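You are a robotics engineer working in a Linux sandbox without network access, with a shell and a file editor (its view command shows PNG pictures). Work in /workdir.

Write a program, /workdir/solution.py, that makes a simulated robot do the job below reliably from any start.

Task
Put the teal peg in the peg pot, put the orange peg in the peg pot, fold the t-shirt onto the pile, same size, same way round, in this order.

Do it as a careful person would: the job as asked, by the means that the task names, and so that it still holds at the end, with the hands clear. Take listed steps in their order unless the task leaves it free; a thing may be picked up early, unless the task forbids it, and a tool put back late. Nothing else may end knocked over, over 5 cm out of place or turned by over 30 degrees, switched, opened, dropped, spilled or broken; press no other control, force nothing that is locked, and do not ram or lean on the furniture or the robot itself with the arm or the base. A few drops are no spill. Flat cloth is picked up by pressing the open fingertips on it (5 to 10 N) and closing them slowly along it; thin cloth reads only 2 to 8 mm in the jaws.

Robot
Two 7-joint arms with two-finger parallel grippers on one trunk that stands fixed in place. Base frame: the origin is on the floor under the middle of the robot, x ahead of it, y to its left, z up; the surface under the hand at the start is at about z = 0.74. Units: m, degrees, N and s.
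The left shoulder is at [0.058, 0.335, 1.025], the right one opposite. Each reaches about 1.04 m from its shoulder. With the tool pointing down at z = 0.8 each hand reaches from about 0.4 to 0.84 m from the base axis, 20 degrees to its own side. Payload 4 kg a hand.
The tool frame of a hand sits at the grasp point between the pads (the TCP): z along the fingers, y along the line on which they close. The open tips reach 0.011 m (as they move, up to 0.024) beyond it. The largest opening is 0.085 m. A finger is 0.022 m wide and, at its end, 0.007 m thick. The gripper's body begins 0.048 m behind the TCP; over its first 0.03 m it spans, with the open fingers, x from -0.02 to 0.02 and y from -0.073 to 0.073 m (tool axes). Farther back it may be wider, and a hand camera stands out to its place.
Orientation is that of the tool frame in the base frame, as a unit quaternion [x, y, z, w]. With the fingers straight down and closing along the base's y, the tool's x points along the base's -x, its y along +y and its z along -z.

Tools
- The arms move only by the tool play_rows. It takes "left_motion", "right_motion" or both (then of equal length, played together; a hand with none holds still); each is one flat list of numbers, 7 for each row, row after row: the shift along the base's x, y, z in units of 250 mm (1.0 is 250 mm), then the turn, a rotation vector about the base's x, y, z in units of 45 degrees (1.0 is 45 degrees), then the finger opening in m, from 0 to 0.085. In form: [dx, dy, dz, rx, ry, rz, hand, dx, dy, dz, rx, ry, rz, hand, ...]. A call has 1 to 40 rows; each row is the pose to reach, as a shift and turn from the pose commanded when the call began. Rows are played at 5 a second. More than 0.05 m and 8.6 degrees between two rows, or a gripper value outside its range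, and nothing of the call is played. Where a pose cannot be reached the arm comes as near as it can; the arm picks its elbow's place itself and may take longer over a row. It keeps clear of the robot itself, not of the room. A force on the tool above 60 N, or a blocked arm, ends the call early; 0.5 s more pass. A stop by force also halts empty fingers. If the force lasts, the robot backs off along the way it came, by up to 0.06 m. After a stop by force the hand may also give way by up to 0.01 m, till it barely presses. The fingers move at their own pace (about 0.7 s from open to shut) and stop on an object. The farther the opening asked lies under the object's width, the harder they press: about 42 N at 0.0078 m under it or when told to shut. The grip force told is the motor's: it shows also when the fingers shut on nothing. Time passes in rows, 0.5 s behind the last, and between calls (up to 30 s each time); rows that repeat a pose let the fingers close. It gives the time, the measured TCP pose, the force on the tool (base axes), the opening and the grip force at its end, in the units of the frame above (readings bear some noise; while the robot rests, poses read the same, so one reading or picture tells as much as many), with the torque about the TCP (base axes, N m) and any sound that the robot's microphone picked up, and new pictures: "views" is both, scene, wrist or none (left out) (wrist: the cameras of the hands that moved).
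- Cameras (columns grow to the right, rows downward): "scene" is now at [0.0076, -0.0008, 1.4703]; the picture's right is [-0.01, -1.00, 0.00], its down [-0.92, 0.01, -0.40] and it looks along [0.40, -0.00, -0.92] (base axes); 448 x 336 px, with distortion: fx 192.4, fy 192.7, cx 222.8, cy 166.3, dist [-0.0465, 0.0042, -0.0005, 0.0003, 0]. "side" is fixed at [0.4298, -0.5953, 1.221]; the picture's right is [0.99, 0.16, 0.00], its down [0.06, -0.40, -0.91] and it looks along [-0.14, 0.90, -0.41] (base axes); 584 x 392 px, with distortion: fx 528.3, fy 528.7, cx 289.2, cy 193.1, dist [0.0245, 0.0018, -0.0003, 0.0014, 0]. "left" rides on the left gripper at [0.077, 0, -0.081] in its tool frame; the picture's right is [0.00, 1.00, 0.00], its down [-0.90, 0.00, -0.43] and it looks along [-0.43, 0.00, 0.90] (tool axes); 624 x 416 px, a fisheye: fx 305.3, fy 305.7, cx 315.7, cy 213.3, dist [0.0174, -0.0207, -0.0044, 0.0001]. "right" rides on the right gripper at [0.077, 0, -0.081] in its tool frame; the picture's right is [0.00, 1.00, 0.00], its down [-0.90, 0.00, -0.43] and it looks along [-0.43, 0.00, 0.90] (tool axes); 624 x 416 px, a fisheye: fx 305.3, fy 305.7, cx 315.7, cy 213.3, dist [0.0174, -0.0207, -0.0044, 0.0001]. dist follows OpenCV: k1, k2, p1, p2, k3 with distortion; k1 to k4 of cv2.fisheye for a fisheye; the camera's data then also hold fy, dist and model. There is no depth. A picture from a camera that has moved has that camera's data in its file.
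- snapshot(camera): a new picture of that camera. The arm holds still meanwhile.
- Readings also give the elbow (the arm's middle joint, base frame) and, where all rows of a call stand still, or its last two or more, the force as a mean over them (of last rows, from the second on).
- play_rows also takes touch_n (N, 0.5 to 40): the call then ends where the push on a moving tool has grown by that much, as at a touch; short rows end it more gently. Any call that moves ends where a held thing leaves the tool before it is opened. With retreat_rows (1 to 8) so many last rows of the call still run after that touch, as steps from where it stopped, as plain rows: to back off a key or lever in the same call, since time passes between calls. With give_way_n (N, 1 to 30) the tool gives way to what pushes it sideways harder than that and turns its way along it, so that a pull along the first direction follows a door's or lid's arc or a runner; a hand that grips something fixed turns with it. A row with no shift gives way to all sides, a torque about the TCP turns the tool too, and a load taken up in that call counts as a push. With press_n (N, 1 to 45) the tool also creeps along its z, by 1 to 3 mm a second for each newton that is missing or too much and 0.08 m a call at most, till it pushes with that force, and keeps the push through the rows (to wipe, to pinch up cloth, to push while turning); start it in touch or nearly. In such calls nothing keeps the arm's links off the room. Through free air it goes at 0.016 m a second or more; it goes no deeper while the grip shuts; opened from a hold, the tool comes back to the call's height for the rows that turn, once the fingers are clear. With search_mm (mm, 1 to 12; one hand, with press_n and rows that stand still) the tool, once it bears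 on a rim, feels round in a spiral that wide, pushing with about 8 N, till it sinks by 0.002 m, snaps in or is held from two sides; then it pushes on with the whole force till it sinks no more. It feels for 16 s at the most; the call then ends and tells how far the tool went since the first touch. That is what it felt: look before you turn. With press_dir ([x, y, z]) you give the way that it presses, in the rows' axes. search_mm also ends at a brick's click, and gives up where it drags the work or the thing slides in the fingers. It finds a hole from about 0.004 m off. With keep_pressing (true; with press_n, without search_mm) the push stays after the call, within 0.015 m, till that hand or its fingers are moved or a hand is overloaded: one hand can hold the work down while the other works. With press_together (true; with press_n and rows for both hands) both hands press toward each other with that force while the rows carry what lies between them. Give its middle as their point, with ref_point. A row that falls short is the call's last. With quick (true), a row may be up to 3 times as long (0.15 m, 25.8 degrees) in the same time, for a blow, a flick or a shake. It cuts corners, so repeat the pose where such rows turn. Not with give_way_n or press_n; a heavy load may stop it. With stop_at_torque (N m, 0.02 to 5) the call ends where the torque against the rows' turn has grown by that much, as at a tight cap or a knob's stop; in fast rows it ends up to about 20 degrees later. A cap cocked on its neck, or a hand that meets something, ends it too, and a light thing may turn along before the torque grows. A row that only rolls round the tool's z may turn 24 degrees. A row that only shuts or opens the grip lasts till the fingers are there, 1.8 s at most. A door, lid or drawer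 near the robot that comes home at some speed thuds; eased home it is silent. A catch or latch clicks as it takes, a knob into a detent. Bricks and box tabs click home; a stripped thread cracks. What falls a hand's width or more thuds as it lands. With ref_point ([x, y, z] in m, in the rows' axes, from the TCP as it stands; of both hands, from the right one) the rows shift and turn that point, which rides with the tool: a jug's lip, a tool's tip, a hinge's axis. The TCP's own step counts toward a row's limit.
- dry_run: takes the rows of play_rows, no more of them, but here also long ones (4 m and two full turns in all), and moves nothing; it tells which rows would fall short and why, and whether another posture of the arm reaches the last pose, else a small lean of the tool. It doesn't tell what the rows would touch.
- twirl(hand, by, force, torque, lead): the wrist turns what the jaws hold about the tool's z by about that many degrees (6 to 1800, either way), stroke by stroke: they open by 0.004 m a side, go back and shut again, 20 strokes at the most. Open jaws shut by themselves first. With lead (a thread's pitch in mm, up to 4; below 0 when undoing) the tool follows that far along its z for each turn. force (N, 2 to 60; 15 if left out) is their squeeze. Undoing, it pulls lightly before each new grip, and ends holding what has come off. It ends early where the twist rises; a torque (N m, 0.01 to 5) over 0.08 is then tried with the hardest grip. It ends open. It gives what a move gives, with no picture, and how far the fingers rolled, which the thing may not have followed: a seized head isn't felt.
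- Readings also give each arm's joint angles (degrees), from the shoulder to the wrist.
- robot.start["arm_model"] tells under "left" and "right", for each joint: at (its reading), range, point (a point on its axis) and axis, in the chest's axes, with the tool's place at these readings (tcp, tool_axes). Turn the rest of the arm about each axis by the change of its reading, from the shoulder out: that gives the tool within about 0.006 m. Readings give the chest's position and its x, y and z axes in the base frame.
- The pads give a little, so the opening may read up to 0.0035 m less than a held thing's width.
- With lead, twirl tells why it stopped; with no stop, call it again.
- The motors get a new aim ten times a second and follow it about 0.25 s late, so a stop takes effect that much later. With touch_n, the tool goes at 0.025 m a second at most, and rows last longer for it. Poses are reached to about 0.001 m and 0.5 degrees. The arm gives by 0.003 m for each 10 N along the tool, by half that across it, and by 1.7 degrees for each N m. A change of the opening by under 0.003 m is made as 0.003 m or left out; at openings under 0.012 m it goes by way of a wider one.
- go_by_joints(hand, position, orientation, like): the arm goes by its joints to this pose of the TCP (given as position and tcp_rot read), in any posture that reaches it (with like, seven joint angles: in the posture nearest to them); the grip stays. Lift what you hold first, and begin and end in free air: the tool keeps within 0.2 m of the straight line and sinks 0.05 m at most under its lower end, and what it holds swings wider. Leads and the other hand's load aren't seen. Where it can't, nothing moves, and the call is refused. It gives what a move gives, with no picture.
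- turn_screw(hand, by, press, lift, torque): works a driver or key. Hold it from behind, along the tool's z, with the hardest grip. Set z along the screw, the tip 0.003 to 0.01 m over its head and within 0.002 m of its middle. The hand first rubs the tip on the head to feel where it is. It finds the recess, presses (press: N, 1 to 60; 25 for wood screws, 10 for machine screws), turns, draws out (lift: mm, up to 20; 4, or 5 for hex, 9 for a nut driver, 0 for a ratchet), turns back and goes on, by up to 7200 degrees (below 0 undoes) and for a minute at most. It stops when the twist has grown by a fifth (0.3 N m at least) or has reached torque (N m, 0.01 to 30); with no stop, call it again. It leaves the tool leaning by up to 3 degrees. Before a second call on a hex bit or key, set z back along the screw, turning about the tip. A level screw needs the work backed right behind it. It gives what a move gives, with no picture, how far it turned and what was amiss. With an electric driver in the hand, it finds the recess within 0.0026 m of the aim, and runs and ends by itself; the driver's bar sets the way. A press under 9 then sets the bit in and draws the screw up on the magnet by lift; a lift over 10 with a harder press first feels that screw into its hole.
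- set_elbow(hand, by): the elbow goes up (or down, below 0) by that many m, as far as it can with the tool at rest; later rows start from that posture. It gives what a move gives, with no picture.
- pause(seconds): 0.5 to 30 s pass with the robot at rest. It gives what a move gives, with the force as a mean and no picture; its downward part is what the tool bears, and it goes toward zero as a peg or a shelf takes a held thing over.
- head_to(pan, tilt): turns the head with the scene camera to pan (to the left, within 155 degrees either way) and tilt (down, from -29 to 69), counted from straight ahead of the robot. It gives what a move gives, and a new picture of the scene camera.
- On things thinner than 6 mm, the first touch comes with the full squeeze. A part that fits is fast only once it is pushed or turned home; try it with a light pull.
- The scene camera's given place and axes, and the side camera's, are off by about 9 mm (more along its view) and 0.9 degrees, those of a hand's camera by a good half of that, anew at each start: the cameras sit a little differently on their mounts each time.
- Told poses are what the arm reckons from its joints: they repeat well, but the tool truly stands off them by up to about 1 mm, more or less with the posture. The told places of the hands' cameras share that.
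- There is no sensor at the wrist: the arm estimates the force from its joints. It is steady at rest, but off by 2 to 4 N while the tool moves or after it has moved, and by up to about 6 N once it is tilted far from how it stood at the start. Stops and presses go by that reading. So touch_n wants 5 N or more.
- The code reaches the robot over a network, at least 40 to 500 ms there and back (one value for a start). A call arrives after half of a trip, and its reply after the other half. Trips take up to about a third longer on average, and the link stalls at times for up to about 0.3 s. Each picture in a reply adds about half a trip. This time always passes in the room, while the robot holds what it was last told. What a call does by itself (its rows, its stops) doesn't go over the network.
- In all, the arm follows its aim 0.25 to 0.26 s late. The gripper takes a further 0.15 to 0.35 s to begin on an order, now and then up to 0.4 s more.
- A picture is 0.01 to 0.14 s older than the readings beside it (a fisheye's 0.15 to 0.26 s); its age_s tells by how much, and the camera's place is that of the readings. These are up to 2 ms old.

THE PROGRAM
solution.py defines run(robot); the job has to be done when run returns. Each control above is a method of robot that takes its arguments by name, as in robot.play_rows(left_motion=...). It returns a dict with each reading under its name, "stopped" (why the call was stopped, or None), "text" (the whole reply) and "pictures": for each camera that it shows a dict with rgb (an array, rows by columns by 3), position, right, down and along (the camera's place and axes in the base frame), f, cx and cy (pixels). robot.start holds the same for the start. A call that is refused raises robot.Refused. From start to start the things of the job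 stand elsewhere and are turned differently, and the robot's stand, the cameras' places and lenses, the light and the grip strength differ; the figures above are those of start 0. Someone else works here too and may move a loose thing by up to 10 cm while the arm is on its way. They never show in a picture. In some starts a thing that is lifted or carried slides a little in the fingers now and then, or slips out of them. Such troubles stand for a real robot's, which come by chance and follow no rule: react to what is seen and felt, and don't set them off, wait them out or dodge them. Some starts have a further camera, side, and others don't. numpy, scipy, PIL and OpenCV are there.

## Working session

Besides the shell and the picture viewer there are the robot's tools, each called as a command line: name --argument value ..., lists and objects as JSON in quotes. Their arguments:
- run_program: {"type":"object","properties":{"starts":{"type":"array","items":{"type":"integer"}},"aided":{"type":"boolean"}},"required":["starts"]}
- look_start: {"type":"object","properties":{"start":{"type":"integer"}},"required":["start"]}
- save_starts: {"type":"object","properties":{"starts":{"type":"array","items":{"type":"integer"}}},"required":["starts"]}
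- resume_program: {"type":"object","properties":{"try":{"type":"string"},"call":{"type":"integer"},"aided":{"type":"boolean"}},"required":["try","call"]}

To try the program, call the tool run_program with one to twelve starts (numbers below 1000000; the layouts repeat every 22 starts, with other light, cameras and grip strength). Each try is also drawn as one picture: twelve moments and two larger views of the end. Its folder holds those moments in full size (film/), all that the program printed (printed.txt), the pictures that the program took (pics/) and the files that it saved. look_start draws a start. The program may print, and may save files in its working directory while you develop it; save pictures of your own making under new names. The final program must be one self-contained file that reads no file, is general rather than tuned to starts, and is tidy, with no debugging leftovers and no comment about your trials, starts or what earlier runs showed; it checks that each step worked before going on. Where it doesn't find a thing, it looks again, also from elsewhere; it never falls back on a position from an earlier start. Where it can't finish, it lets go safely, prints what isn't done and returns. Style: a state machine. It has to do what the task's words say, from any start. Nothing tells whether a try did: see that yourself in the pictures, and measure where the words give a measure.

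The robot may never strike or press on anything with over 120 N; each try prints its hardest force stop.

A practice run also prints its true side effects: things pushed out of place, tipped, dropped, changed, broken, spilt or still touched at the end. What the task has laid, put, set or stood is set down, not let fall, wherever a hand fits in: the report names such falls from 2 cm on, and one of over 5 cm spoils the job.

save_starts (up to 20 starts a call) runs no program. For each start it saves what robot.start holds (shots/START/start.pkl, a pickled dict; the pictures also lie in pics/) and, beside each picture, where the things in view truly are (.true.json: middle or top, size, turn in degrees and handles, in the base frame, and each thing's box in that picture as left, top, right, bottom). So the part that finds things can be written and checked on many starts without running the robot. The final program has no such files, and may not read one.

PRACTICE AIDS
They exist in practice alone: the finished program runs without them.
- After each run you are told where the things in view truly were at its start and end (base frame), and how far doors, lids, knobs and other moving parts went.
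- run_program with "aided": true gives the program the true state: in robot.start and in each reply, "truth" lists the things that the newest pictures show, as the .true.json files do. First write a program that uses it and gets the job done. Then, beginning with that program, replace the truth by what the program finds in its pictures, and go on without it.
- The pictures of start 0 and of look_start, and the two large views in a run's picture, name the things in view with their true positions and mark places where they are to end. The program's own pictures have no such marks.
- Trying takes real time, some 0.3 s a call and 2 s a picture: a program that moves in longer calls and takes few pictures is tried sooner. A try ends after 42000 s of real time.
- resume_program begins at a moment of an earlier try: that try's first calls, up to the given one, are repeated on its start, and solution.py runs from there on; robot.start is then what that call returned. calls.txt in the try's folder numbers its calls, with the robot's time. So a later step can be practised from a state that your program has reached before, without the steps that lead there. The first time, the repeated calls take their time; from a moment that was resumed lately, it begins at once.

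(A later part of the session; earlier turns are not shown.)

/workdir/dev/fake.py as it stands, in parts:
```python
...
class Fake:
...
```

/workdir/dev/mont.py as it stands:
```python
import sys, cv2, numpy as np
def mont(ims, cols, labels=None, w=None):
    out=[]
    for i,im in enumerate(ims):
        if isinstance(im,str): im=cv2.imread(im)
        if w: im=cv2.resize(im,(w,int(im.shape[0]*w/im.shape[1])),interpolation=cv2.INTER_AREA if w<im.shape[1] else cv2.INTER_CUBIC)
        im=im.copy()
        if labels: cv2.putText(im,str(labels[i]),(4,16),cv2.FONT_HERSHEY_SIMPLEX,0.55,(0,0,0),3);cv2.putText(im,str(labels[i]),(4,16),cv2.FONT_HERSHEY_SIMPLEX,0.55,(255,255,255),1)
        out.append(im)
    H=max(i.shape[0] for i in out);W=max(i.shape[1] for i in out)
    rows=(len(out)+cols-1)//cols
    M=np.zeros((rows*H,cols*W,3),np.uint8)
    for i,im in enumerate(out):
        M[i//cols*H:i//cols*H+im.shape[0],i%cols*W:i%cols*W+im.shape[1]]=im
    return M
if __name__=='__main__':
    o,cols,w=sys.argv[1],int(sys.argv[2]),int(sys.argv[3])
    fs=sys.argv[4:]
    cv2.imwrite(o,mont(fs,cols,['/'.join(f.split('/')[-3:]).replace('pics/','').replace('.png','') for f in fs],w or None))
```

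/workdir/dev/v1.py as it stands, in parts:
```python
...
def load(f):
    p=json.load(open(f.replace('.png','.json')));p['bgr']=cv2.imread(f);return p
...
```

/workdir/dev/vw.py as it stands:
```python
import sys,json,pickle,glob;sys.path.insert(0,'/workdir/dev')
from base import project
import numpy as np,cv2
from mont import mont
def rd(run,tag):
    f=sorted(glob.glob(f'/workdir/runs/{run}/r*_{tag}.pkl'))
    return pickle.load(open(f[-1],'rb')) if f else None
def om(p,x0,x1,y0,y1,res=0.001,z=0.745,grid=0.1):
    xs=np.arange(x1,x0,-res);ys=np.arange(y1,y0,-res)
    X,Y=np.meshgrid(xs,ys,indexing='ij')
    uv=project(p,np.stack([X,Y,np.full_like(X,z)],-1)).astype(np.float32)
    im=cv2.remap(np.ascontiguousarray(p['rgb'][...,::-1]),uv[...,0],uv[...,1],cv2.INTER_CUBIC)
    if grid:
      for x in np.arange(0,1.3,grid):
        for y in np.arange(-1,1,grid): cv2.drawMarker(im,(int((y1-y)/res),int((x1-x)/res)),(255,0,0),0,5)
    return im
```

```bash
cd /workdir && python3 - <<'E'
import json,numpy as np
for n in range(22):
    T={}
    import glob
    for f in glob.glob(f'shots/{n}/pics/*.true.json')+glob.glob(f'shots/{n+22}/pics/*.true.json')*0:
        for t in json.load(open(f))['things']:
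            if 'centre' in t: T.setdefault(t['name'],t)
    if n==0: print(json.dumps(T)[:2500])
    b=[t for k,t in T.items() if 'blue' in k] or [t for k,t in T.items() if 'board' in k or 'pile' in k]
    s=[t for k,t in T.items() if 'yellow' in k][0]; p=T.get('peg pot')
    if not b: print(n,'no pile');continue
    b=b[0];c=np.array(b['centre']);a=np.radians(b['yaw']+90);f=np.array([np.cos(a),np.sin(a),0]);l=np.array([-f[1],f[0],0])
    LS=np.array([0.058,0.335,1.025]);RS=LS*[1,-1,1]
    d=lambda S,p:round(float(np.linalg.norm(p-S)),2)
    print(n,'pile',c[:2],round(np.degrees(a)),'L near-left',d(LS,c-f*.11+l*.08),'far-left',d(LS,c+f*.11+l*.08),'| R far',d(RS,c+f*.11),'near',d(RS,c-f*.11),'| heap',s['centre'][:2],'pot',p and p['centre'][:2])
E
cat runs/006_start19/calls.txt | cut -c1-200 | head -12
```

```text
{"teal peg": {"name": "teal peg", "centre": [0.343, 0.136, 0.748], "size": [0.076, 0.022, 0.017], "yaw": -1.0, "tilt": 0, "foot_top_z": [0.74, 0.757], "box": [284, 264, 329, 282]}, "orange peg": {"name": "orange peg", "centre": [0.369, 0.228, 0.752], "size": [0.076, 0.022, 0.017], "yaw": -71.0, "tilt": 6, "foot_top_z": [0.74, 0.764], "box": [319, 228, 338, 260]}, "yellow t-shirt": {"name": "yellow t-shirt", "centre": [0.351, -0.04, 0.775], "corners": [[0.262, -0.049, 0.742], [0.388, -0.15, 0.751], [0.461, -0.008, 0.741], [0.331, 0.073, 0.742]], "top_z": 0.858, "own_corners": [[0.305, -0.037, 0.743], [0.344, -0.051, 0.741], [0.383, -0.119, 0.741], [0.351, 0.065, 0.741]], "lies_open": 0.21, "neck": [0.406, -0.036, 0.746], "box": [225, 260, 379, 394]}, "peg pot": {"name": "peg pot", "centre": [0.522, 0.25, 0.766], "size": [0.12, 0.1, 0.04], "yaw": -118.0, "tilt": 0, "foot_top_z": [0.746, 0.786], "box": [375, 209, 454, 267]}, "peg mat": {"name": "peg mat", "centre":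 [0.465, 0.281, 0.743], "size": [0.14, 0.24, 0.006], "yaw": -118.0, "tilt": 0, "foot_top_z": [0.74, 0.746], "box": [306, 206, 459, 277]}}
0 no pile
1 pile [ 0.551 -0.474] -1 L near-left 0.86 far-left 0.98 | R far 0.67 near 0.47 | heap [0.469, -0.026] pot [0.575, 0.172]
2 no pile
3 pile [ 0.35  -0.618] 1 L near-left 0.93 far-left 0.99 | R far 0.55 near 0.42 | heap [0.365, -0.263] pot [0.52, 0.089]
4 no pile
5 no pile
6 no pile
7 no pile
8 no pile
9 no pile
10 no pile
11 no pile
12 no pile
13 no pile
14 no pile
15 no pile
16 no pile
17 no pile
18 no pile
19 no pile
20 pile [ 0.698 -0.53 ] -16 L near-left 0.97 far-left 1.15 | R far 0.82 near 0.61 | heap [0.626, -0.208] pot [0.725, 0.173]
21 pile [ 0.563 -0.138] 29 L near-left 0.64 far-left 0.71 | R far 0.7 near 0.5 | heap [0.648, 0.234] pot None
1 1.4 s play_rows
2 3.9 s play_rows
3 6.1 s play_rows
4 7.9 s play_rows
5 10.6 s play_rows
6 12.2 s play_rows
7 13.8 s head_to
8 16.7 s play_rows
9 20.1 s play_rows
10 24.7 s play_rows
11 25.9 s play_rows
12 27.9 s play_rows
```

```bash
cd /workdir && python3 - <<'E'
import json,numpy as np,glob
names=set()
for n in range(40):
    T={}
    for f in glob.glob(f'shots/{n}/pics/*.true.json'):
        for t in json.load(open(f))['things']:
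            names.add(t['name'])
            if 'centre' in t: T.setdefault(t['name'],t)
    print(n,[ (k,t['centre'],t.get('yaw'),t.get('size')) for k,t in T.items() if 'peg' not in k and 'yellow' not in k])
print(names)
E
```

```text
0 []
1 [('folded blue t-shirt', [0.551, -0.474, 0.78], -91.0, [0.189, 0.229, 0.021]), ('folded green t-shirt', [0.561, -0.472, 0.759], -93.0, [0.189, 0.229, 0.021]), ('clothes board', [0.556, -0.47, 0.744], -92.0, [0.21, 0.26, 0.009])]
2 []
3 [('folded blue t-shirt', [0.35, -0.618, 0.78], -89.0, [0.189, 0.229, 0.021])]
4 []
5 []
6 []
7 []
8 []
9 []
10 []
11 []
12 []
13 []
14 []
15 []
16 []
17 []
18 []
19 []
20 [('folded blue t-shirt', [0.698, -0.53, 0.78], -106.0, [0.189, 0.229, 0.021]), ('folded green t-shirt', [0.708, -0.529, 0.759], -109.0, [0.189, 0.229, 0.021])]
21 [('folded blue t-shirt', [0.563, -0.138, 0.78], -61.0, [0.189, 0.229, 0.021]), ('folded green t-shirt', [0.569, -0.133, 0.759], -64.0, [0.189, 0.229, 0.021]), ('clothes board', [0.565, -0.131, 0.744], -62.0, [0.21, 0.26, 0.009])]
22 []
23 []
24 []
25 []
26 []
27 []
28 [('folded blue t-shirt', [0.508, -0.496, 0.78], -111.0, [0.189, 0.229, 0.021]), ('folded green t-shirt', [0.517, -0.493, 0.759], -114.0, [0.189, 0.229, 0.021]), ('clothes board', [0.514, -0.494, 0.744], -112.0, [0.21, 0.26, 0.009])]
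29 [('folded blue t-shirt', [0.544, -0.567, 0.78], -116.0, [0.189, 0.229, 0.021])]
30 []
31 []
32 [('folded blue t-shirt', [0.592, -0.532, 0.78], -63.0, [0.189, 0.229, 0.021]), ('folded green t-shirt', [0.599, -0.527, 0.759], -66.0, [0.189, 0.229, 0.021]), ('clothes board', [0.595, -0.526, 0.744], -64.0, [0.21, 0.26, 0.009])]
33 []
34 []
35 []
36 []
37 []
38 []
39 []
{'clothes board', 'teal peg', 'orange peg', 'yellow t-shirt', 'folded blue t-shirt', 'peg mat', 'folded green t-shirt', 'peg pot'}
```

```bash
cd /workdir && cat > dev/kin.py <<'E'
import numpy as np
from scipy.spatial.transform import Rotation as Rot
def rod(a,t):
    K=np.array([[0,-a[2],a[1]],[a[2],0,-a[0]],[-a[1],a[0],0]]);return np.eye(3)+np.sin(t)*K+(1-np.cos(t))*K@K
class Kin:
    def __init__(s,start,hand):
        m=start['arm_model'][hand];s.q0=np.radians(m['at']);s.P=np.array(m['point'])+start['chest position'];s.A=np.array(m['axis']);s.A/=np.linalg.norm(s.A,axis=1)[:,None]
        s.t=np.array(m['tcp'])+start['chest position'];s.R=Rot.from_matrix(np.array(m['tool_axes']).T).as_matrix();s.lim=np.radians(m['range'])
    def fk(s,q):
        R=np.eye(3);t=np.zeros(3);P=[];A=[]
        for i in range(7):
            P.append(R@s.P[i]+t);A.append(R@s.A[i])
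            Ri=rod(s.A[i],q[i]-s.q0[i]);t=t+R@(s.P[i]-Ri@s.P[i]);R=R@Ri
        p=R@s.t+t;P=np.array(P);A=np.array(A)
        return p,R@s.R,np.vstack([np.cross(A,p-P).T,A.T]),P
    def step(s,q,p,R,W=None,null=None,iters=8):
        W=np.ones(7) if W is None else W
        for k in range(iters):
            c,Rc,J,_=s.fk(q);e=np.r_[p-c,Rot.from_matrix(R@Rc.T).as_rotvec()]
            if np.abs(e).max()<2e-4 and k>0: break
            w=W.copy()
            for _ in range(3):
                Jp=(w[:,None]*J.T)@np.linalg.inv(J@(w[:,None]*J.T)+1e-4*np.eye(6))
                dq=Jp@e
                if null is not None: dq=dq+(np.eye(7)-Jp@J)@null(q,k)
                bad=((q+dq<s.lim[:,0])|(q+dq>s.lim[:,1]))&(w>1e-5)
                if not bad.any():break
                w[bad]=1e-6
            q=np.clip(q+dq*min(1,0.3/max(1e-9,np.abs(dq).max())),s.lim[:,0],s.lim[:,1])
        c,Rc,J,_=s.fk(q)
        return q,np.linalg.norm(p-c),np.degrees(Rot.from_matrix(R@Rc.T).magnitude())
E
cat > tmp/fit.py <<'E'
import sys;sys.path.insert(0,'/workdir/dev')
import pickle,glob,os,runpy,numpy as np,io,contextlib
from kin import *
import fake
np.set_printoptions(precision=0,suppress=True,linewidth=200)
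# record the commanded rows of the first calls
data=[]
for n in (0,2,7,9,13,19,24,28,30):
    F=fake.Fake(n);F.start=pickle.load(open(f'/workdir/runs/006_start{n}/r01_start.pkl','rb'));F.r=dict(F.start);calls=[]
    old=F.play_rows
    def pr(**k):
        c={}
        for h in('left','right'):
            if h+'_motion' in k:
                R=np.array(k[h+'_motion']).reshape(-1,7);p0=np.array(F.r[h+'_position']);q0=Rot.from_quat(F.r[h+'_tcp_rot'])
                c[h]=[(p0+r[:3]*.25,(Rot.from_rotvec(r[3:6]*45,degrees=True)*q0).as_matrix()) for r in R]
        calls.append(c);return old(**k)
    F.play_rows=pr
    os.makedirs(f'/workdir/tmp/start{n}',exist_ok=True);os.chdir(f'/workdir/tmp/start{n}')
    with contextlib.redirect_stdout(io.StringIO()): runpy.run_path('/workdir/runs/006_start19/solution.py')['run'](F)
    R={f.split('/')[-1][4:-4]:pickle.load(open(f,'rb')) for f in glob.glob(f'/workdir/runs/006_start{n}/r*.pkl')}
    for h in('left','right'):
        K=Kin(F.start,h)
        for a,b,idx in(('start','sv1',[0,1]),('sv1','sv2',[2]),('sv2','sv3',[3]),('sv3','sv4',[4])):
            data.append((n,h,a,K,np.radians(R[a][h+'_joint angles']),[x for i in idx for x in calls[i].get(h,[])],np.radians(R[b][h+'_joint angles'])))
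pickle.dump(data,open('/workdir/tmp/ikdata.pkl','wb'))
for n,h,a,K,q,rows,q1 in data[:32]:
    q0=q
    for p,R in rows: q,_,_=K.step(q,p,R)
    print(n,h,a,len(rows),np.degrees(q0),'model',np.degrees(q),'true',np.degrees(q1))
E
python3 tmp/fit.py
```

```text
0 left start 10 [-26.  18. -44.  86.  13.  81. 161.] model [ -8.  12. -31.  92.   6.  77.  67.] true [32. 10. 19. 94. -3. 78. 77.]
0 left sv1 5 [32. 10. 19. 94. -3. 78. 77.] model [ 41.  10.  29.  94.  -5.  77. -11.] true [ 74.  19.  78.  95. -19.  81.   6.]
0 left sv2 6 [ 74.  19.  78.  95. -19.  81.   6.] model [ 86.  13.  86. 115. -16.  50.   7.] true [ 86.  12.  85. 115. -16.  50.   6.]
0 left sv3 9 [ 86.  12.  85. 115. -16.  50.   6.] model [ 89.  -7. 116. 103.   7.  74.  25.] true [ 88.  -7. 114. 103.   7.  74.  25.]
0 right start 10 [ 21.  22. -18.  70.   7.  88. 142.] model [ 5.  8. -4. 95.  1. 77. 82.] true [51. 10. 52. 97. -8. 77. 92.]
0 right sv1 5 [51. 10. 52. 97. -8. 77. 92.] model [ 63.  13.  69.  97. -12.  79.   8.] true [ 71.  28.  96.  97. -28.  86.  27.]
0 right sv2 6 [ 71.  28.  96.  97. -28.  86.  27.] model [118.  47. 115. 110. -43.  78.   4.] true [ 83.   5.  30. 109.  11.  58. -59.]
0 right sv3 9 [ 83.   5.  30. 109.  11.  58. -59.] model [ 68. -34.  60. 121.  35.  65. -21.] true [ 69. -35.  60. 122.  36.  65. -22.]
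2 left start 10 [-25.  33. -68.  78.  30.  88. 140.] model [-12.  17. -47.  90.  13.  79.  54.] true [22. 12. -1. 91.  0. 78. 67.]
2 left sv1 5 [22. 12. -1. 91.  0. 78. 67.] model [ 31.  11.  10.  91.  -2.  78. -21.] true [ 73.  19.  69.  92. -18.  81.  -3.]
2 left sv2 4 [ 73.  19.  69.  92. -18.  81.  -3.] model [ 65.  29.  64.  95. -28.  58.   5.] true [ 64.  29.  64.  95. -28.  59.   5.]
2 left sv3 9 [ 64.  29.  64.  95. -28.  59.   5.] model [ 36.   9.  78. 103.  -9.  76.  44.] true [ 36.  10.  77. 102. -10.  76.  44.]
2 right start 10 [  2.  21. -36.  86.  13.  77. 141.] model [-18.   8. -21.  95.   3.  77.  86.] true [18.  7. 20. 96. -3. 77. 93.]
2 right sv1 5 [18.  7. 20. 96. -3. 77. 93.] model [25.  7. 28. 97. -4. 77.  4.] true [ 63.  18.  82.  98. -18.  80.  22.]
2 right sv2 4 [ 63.  18.  82.  98. -18.  80.  22.] model [ 93.  23.  88. 107. -24.  59.   2.] true [ 93.  23.  89. 107. -25.  59.   3.]
2 right sv3 9 [ 93.  23.  89. 107. -25.  59.   3.] model [ 18.  21.  68. 100. -34.  65.  60.] true [ 19.  22.  68. 100. -34.  65.  60.]
7 left start 8 [-25.  20. -65.  84.  18.  87. 140.] model [-10.  15. -42.  90.  10.  78.  58.] true [26. 11.  6. 91. -1. 78. 70.]
7 left sv1 5 [26. 11.  6. 91. -1. 78. 70.] model [ 35.  11.  17.  92.  -3.  78. -18.] true [ 74.  19.  72.  93. -19.  81.  -1.]
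7 left sv2 4 [ 74.  19.  72.  93. -19.  81.  -1.] model [ 69.  27.  68.  98. -28.  58.   5.] true [ 69.  27.  67.  98. -28.  58.   5.]
7 left sv3 9 [ 69.  27.  67.  98. -28.  58.   5.] model [ 37.  10.  80. 103. -10.  76.  45.] true [ 37.  10.  79. 103. -10.  76.  45.]
7 right start 8 [-26.  18. -64.  83.  16.  89. 143.] model [-35.  11. -45.  95.   8.  77.  79.] true [-3.  8. -6. 96.  1. 77. 87.]
7 right sv1 5 [-3.  8. -6. 96.  1. 77. 87.] model [ 4.  7.  2. 96. -0. 77. -2.] true [51. 10. 58. 97. -9. 78.  9.]
7 right sv2 4 [51. 10. 58. 97. -9. 78.  9.] model [ 77.   7.  50. 108.   2.  54. -29.] true [ 74.   7.  46. 108.   2.  54. -29.]
7 right sv3 9 [ 74.   7.  46. 108.   2.  54. -29.] model [ 23.  16.  68. 105. -28.  61.  55.] true [ 18.  13.  60. 105. -25.  59.  52.]
9 left start 10 [ -3.  24. -29.  80.  12.  79. 154.] model [  8.  12. -18.  91.   4.  78.  64.] true [50. 12. 35. 92. -7. 78. 75.]
9 left sv1 5 [50. 12. 35. 92. -7. 78. 75.] model [ 61.  14.  50.  92. -11.  79. -10.] true [ 79.  27.  86.  93. -27.  86.   9.]
9 left sv2 6 [ 79.  27.  86.  93. -27.  86.   9.] model [ 56.  48.  71.  70. -46.  75.   7.] true [ 55.  48.  70.  69. -46.  76.   6.]
9 left sv3 11 [ 55.  48.  70.  69. -46.  76.   6.] model [ 40.  14.  87. 103. -14.  77.  50.] true [ 40.  13.  87. 103. -14.  77.  50.]
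9 right start 10 [  5.  19. -33.  77.  10.  86. 143.] model [-13.   8. -17.  95.   2.  77.  86.] true [23.  7. 25. 96. -3. 77. 92.]
9 right sv1 5 [23.  7. 25. 96. -3. 77. 92.] model [30.  8. 33. 97. -4. 77.  4.] true [ 65.  18.  84.  98. -18.  81.  22.]
9 right sv2 6 [ 65.  18.  84.  98. -18.  81.  22.] model [ 46.  43.  67.  71. -43.  75.  15.] true [ 46.  44.  67.  70. -43.  75.  15.]
9 right sv3 11 [ 46.  44.  67.  70. -43.  75.  15.] model [  5.  47.  60.  59. -49.  81.  43.] true [  5.  46.  59.  59. -49.  81.  43.]
```

```bash
cd /workdir && sed -i "s/for a,b,idx in(.*/for a,b,idx in(('head','teal_above',[6]),('teal_above','teal_over_pot',[7,8]),('teal_left','orange_above',[12]),('orange_above','orange_over_pot',[13,14]),('orange_left','sleeve_above',[18,19]),('sleeve_above','hang',[20,21]),('hang','lay1',[22,23])):/; s/for n in (0,2,7,9,13,19,24,28,30)/for n in (9,13,19,24,30)/; s/data\[:32\]/data/" tmp/fit.py && sed -i "s/print(n,h,a,len(rows).*/len(rows) and print(n,h,a[:12].ljust(12),len(rows),'true',np.degrees(q1),'err',np.degrees(q-q1),'d7',np.degrees(q1-q0)[6].round())/" tmp/fit.py && python3 tmp/fit.py
```

```text
9 left head         11 true [ 49.  52.  58.  74. -43.  77.  32.] err [-0. -0. -1.  0.  0. -0. -0.] d7 -17.0
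9 left teal_above   16 true [ 31.  65.  42.  39. -37.  85.  81.] err [-0.  0.  0.  0. -0.  0.  0.] d7 49.0
9 left teal_left    13 true [ 69.  45.  71. 102. -46.  68.   2.] err [-0.  0.  0. -0. -0.  0.  0.] d7 -78.0
9 left orange_above 21 true [ 25.  70.  40.  22. -38.  92.  76.] err [-0.  0.  1. -1. -1.  1. -0.] d7 74.0
9 left orange_left  30 true [  41.   71.   54.   14.  -52.   99. -164.] err [ 1. -1. -0.  2.  0. -1.  1.] d7 -239.0
9 left sleeve_above 18 true [  79.   23.   65.   78.  -20.   92. -107.] err [-1. -1. -2.  0.  1. -1. -1.] d7 58.0
9 left hang         21 true [ 52.  40.  58.  72. -33.  84. -88.] err [-0.  0. -0. -0. -0.  0. -0.] d7 19.0
9 right orange_left  28 true [ 14.  70.  57.  17. -53. 100. -20.] err [ 0.  0.  3.  1. -2.  0.  1.] d7 -78.0
9 right sleeve_above 18 true [ 64.  29. 108.  92. -28.  97. -47.] err [ 2. -3. -3.  0.  3. -2. -3.] d7 -28.0
9 right hang         21 true [ 32.  46.  82.  81. -46.  91. -44.] err [-0. -1. -1. -0.  1. -1. -1.] d7 4.0
13 left head         10 true [ 63.  29.  47. 110. -27.  52.  29.] err [-1. -0. -1. -0.  1. -0. -1.] d7 -12.0
13 left teal_above   20 true [ 34.  66.  58.  44. -51.  87. -64.] err [ 0.  1.  2. -1. -1.  1. -0.] d7 -93.0
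13 left teal_left    19 true [ 42.  42.  33.  79. -24.  66.  79.] err [-1. -1. -2.  0.  1. -1. -1.] d7 144.0
13 left orange_above 27 true [ 38.  64.  61.  55. -52.  85. -59.] err [ 0. -0.  0.  0. -0. -0.  0.] d7 -138.0
13 left orange_left  13 true [  65.   48.   52.   74.  -38.   75. -147.] err [  9.  11.  26.   1. -20.  13.   7.] d7 -87.0
13 left sleeve_above 17 true [  50.    9.   11.   85.   -2.   86. -129.] err [32.  2. 41.  1. -7.  1.  9.] d7 19.0
13 left hang         21 true [  30.   32.   15.   72.   -8.   78. -106.] err [ 0. -0.  0.  0. -0. -0.  0.] d7 22.0
13 right orange_left  11 true [ 42.  52.  57.  71. -42.  78.  -4.] err [ 3.  3.  9.  0. -7.  4.  4.] d7 -64.0
13 right sleeve_above 17 true [ 82.  25. 119.  99. -22.  93. -52.] err [ 2. -1. -0. -0.  1. -1. -2.] d7 -47.0
13 right hang         21 true [ 32.  43.  76.  81. -41.  87. -48.] err [-1. -1. -3. -0.  2. -1. -1.] d7 3.0
19 left head         10 true [ 76.  42.  74. 109. -44.  66. -25.] err [-0. -1. -1.  0.  0. -1. -0.] d7 -70.0
19 left teal_above   25 true [ 34.  43.  34.  85. -26.  60.  98.] err [-1. -0. -1. -0.  1. -0. -0.] d7 123.0
19 left teal_left    8 true [ 84.  22.  61. 125. -27.  47.  25.] err [-1. -1. -2. -0.  1. -0. -1.] d7 -72.0
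19 left orange_above 16 true [ 31.  46.  32.  78. -25.  64.  97.] err [ 1.  0.  1.  0. -1. -0.  0.] d7 72.0
19 left orange_left  31 true [  86.   63.   81.   71.  -62.   91. -154.] err [-0.  0.  0. -0. -0.  0.  0.] d7 -251.0
19 left sleeve_above 16 true [106.  28. 104.  92. -27.  95. -93.] err [-0. -1. -1. -0.  1. -0. -1.] d7 61.0
19 left hang         22 true [ 54.  45.  74.  75. -43.  89. -76.] err [-0. -0. -1. -0.  1. -1. -0.] d7 17.0
19 right orange_left  29 true [153. -38. 131.  95.  32.  62. -48.] err [ 0.  0.  1. -0. -0. -0.  0.] d7 -70.0
19 right sleeve_above 16 true [138.   9. 147. 101.  -5.  86. -81.] err [ 2. -0.  1. -0.  0. -0. -1.] d7 -33.0
19 right hang         22 true [ 144.  -34.  129.   81.   26.   77. -106.] err [ 5.  2. 10. -0. -6. -2.  5.] d7 -25.0
24 left head         10 true [ 77.  27.  50. 114. -27.  51.   0.] err [ 3.  1.  5.  0. -3.  1.  3.] d7 -45.0
24 left teal_above   15 true [ 40.  52.  46.  71. -37.  71.   1.] err [ 0.  0.  1. -0. -1.  1.  0.] d7 1.0
24 left teal_left    7 true [ 51.  34.  36.  95. -23.  58.  45.] err [ 1. -0.  1.  0. -0. -0.  0.] d7 44.0
24 left orange_above 15 true [ 37.  51.  46.  75. -37.  69.   6.] err [ 1.  0.  1.  0. -1.  0.  1.] d7 -39.0
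24 left orange_left  16 true [  55.   40.   19.   77.  -13.   65. -150.] err [ 23.  16.  54.   1. -40.  18.  27.] d7 -156.0
24 left sleeve_above 16 true [  36.    9.  -11.   85.    2.   86. -137.] err [21. -0. 25.  0. -4.  1.  5.] d7 14.0
24 left hang         22 true [  21.   34.   -6.   69.    3.   78. -116.] err [-0. -0. -1.  0.  0.  0. -0.] d7 20.0
24 right orange_left  14 true [ 53.  49.  75.  96. -49.  75.  -7.] err [ 0.  0.  0. -0. -0.  0.  0.] d7 -66.0
24 right sleeve_above 16 true [ 75.  31. 126. 102. -25.  97. -38.] err [ 1. -1. -0. -0.  1. -1. -2.] d7 -30.0
24 right hang         22 true [ 31.  47.  83.  80. -47.  92. -42.] err [-0. -1. -2. -0.  2. -1. -1.] d7 -4.0
30 left head         9 true [ 64.  24.  52. 117. -24.  50.   7.] err [ 1.  0.  2.  0. -1. -0.  2.] d7 -34.0
30 left teal_above   12 true [ 41.  44.  48.  92. -36.  61.   7.] err [ 1.  0.  1.  0. -1. -0.  0.] d7 0.0
30 left teal_left    12 true [ 36.  24.  26. 110. -14.  49.  84.] err [ 0.  0.  0. -0.  0.  0. -0.] d7 78.0
30 left orange_above 20 true [ 38.  42.  49.  95. -36.  60.  12.] err [ 0.  0.  1.  0. -0.  0.  1.] d7 -72.0
30 left orange_left  17 true [  92.   54.   85.   98.  -55.   81. -131.] err [-0. -0. -0.  0. -0.  0.  0.] d7 -142.0
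30 left sleeve_above 16 true [108.  25. 104.  93. -24.  93. -94.] err [ 0. -1. -1. -0.  1. -0. -1.] d7 36.0
30 left hang         22 true [ 53.  44.  72.  76. -41.  88. -76.] err [-0. -0. -1. -0.  0. -0. -0.] d7 18.0
30 right orange_left  15 true [168. -36. 132.  98.  31.  60. -69.] err [ 2.  2.  5.  0. -3. -2.  3.] d7 -98.0
30 right sleeve_above 16 true [133.  10. 141. 101.  -6.  87. -81.] err [ 9. -2.  7. -0.  2. -0. -3.] d7 -12.0
30 right hang         22 true [ 146.  -34.  129.   82.   26.   77. -107.] err [ 2.  1.  4. -0. -2. -1.  2.] d7 -26.0
```

```bash
cd /workdir && python3 - <<'E'
import sys;sys.path.insert(0,'dev')
from vw import *
ims=[];L=[]
for run,tag,c in(('006_start19','sv2','left'),('006_start19','sv3','right'),('006_start19','sv4','right'),('006_start2','teal_above','left'),('006_start2','teal_over_pot','left'),('006_start9','sleeve_above','left'),('006_start24','shoulder_above','right'),('006_start19','lay2','left'),('006_start19','lay2','right')):
    r=rd(run,tag)
    ims.append(r['pictures'][c]['rgb'][...,::-1]);L.append(run+tag+c)
cv2.imwrite('tmp/a.png',mont(ims,3,L))
E
```

```text
(no output)
```

View /workdir/tmp/a.png

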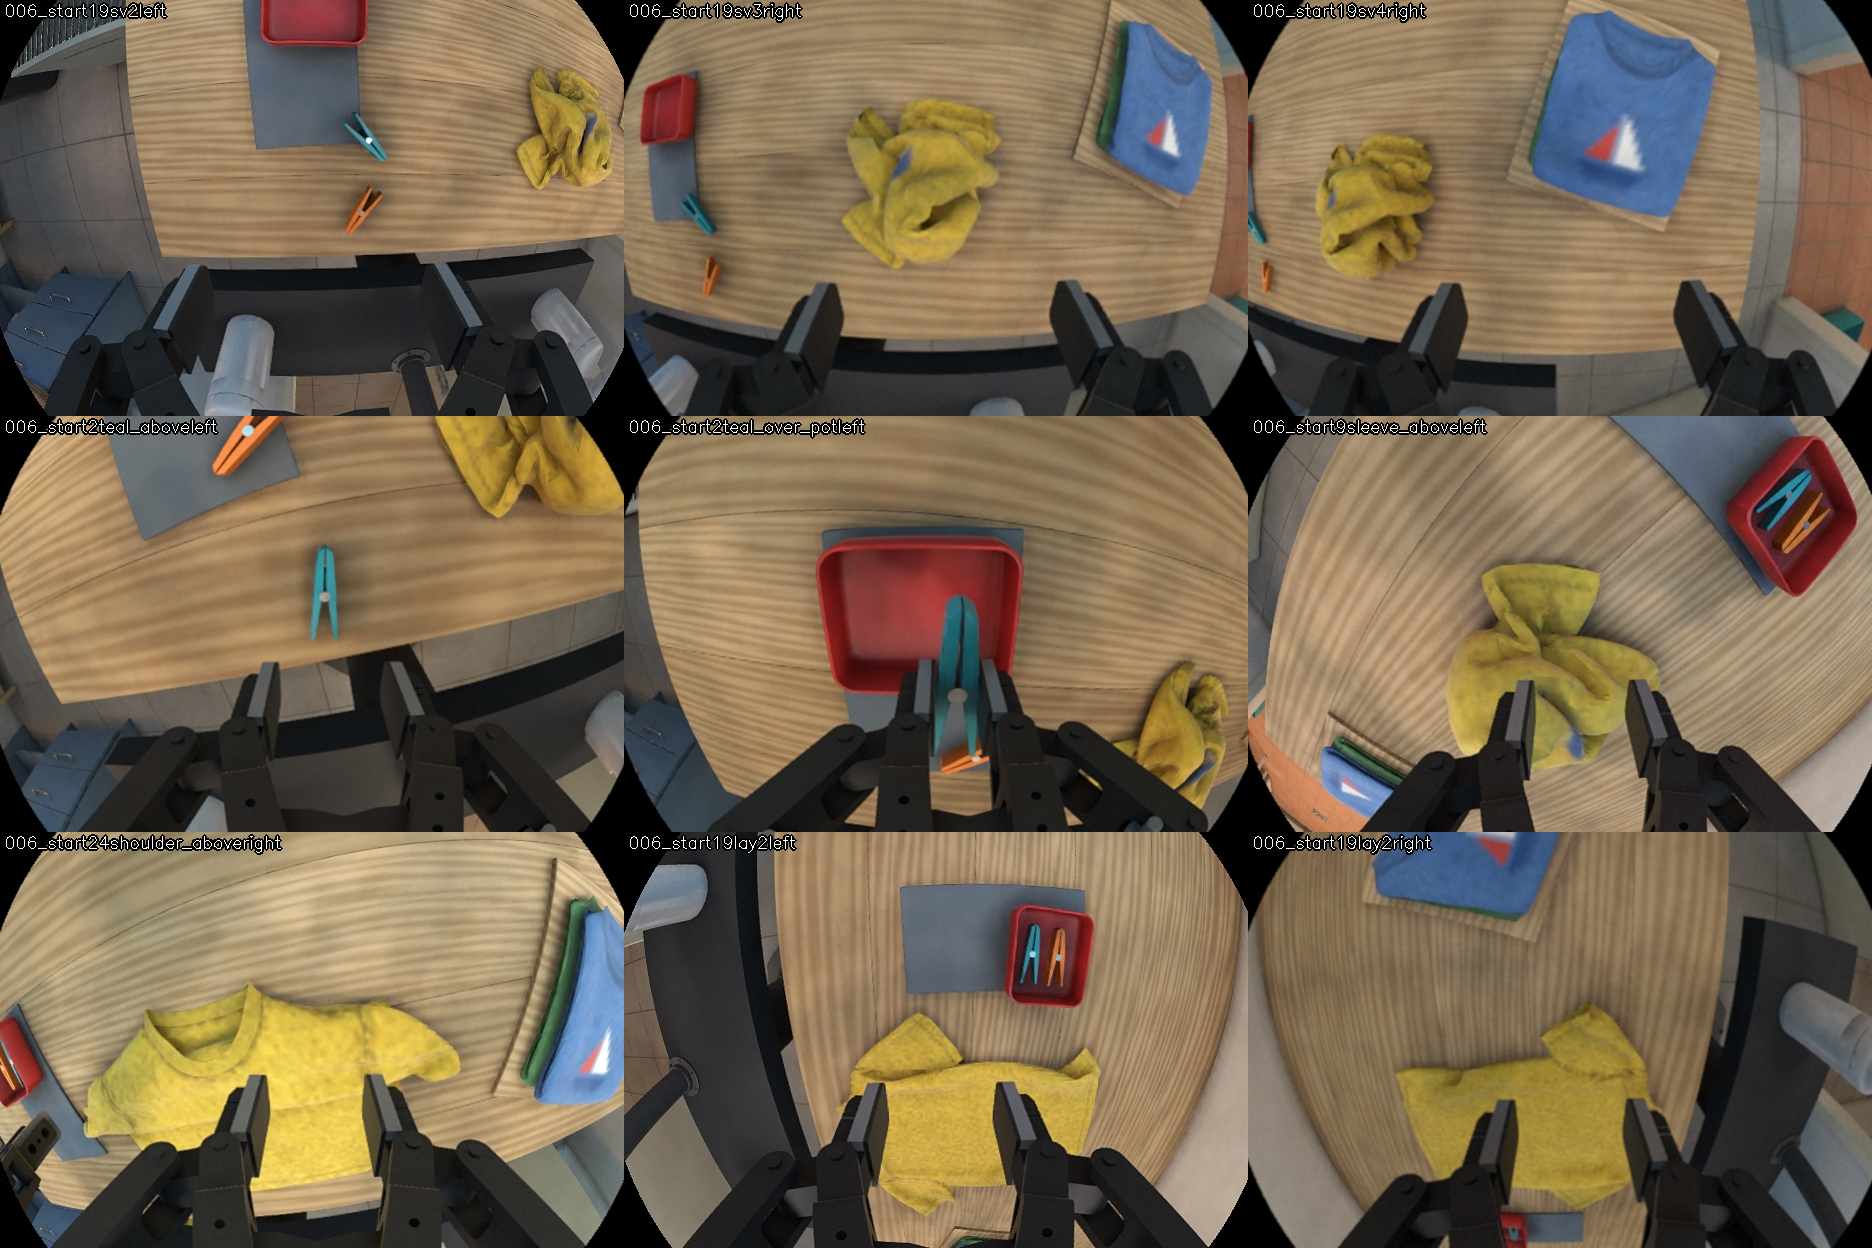

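```bash
cd /workdir && python3 - <<'E'
import sys;sys.path.insert(0,'dev')
from vw import *
ims=[];L=[]
for n in range(22):
    s=pickle.load(open(f'shots/{n}/start.pkl','rb'))
    im=om(s['pictures']['scene'],0.05,1.3,-0.9,0.8,res=0.0045,z=0.74,grid=0.2)
    for y in(0.335,-0.335): cv2.circle(im,(int((0.8-y)/.0045),int((1.3-.058)/.0045)),int(0.71/.0045),(0,0,255),1)
    ims.append(im);L.append(n)
cv2.imwrite('tmp/a.png',mont(ims,5,L))
E
```

```text
(no output)
```

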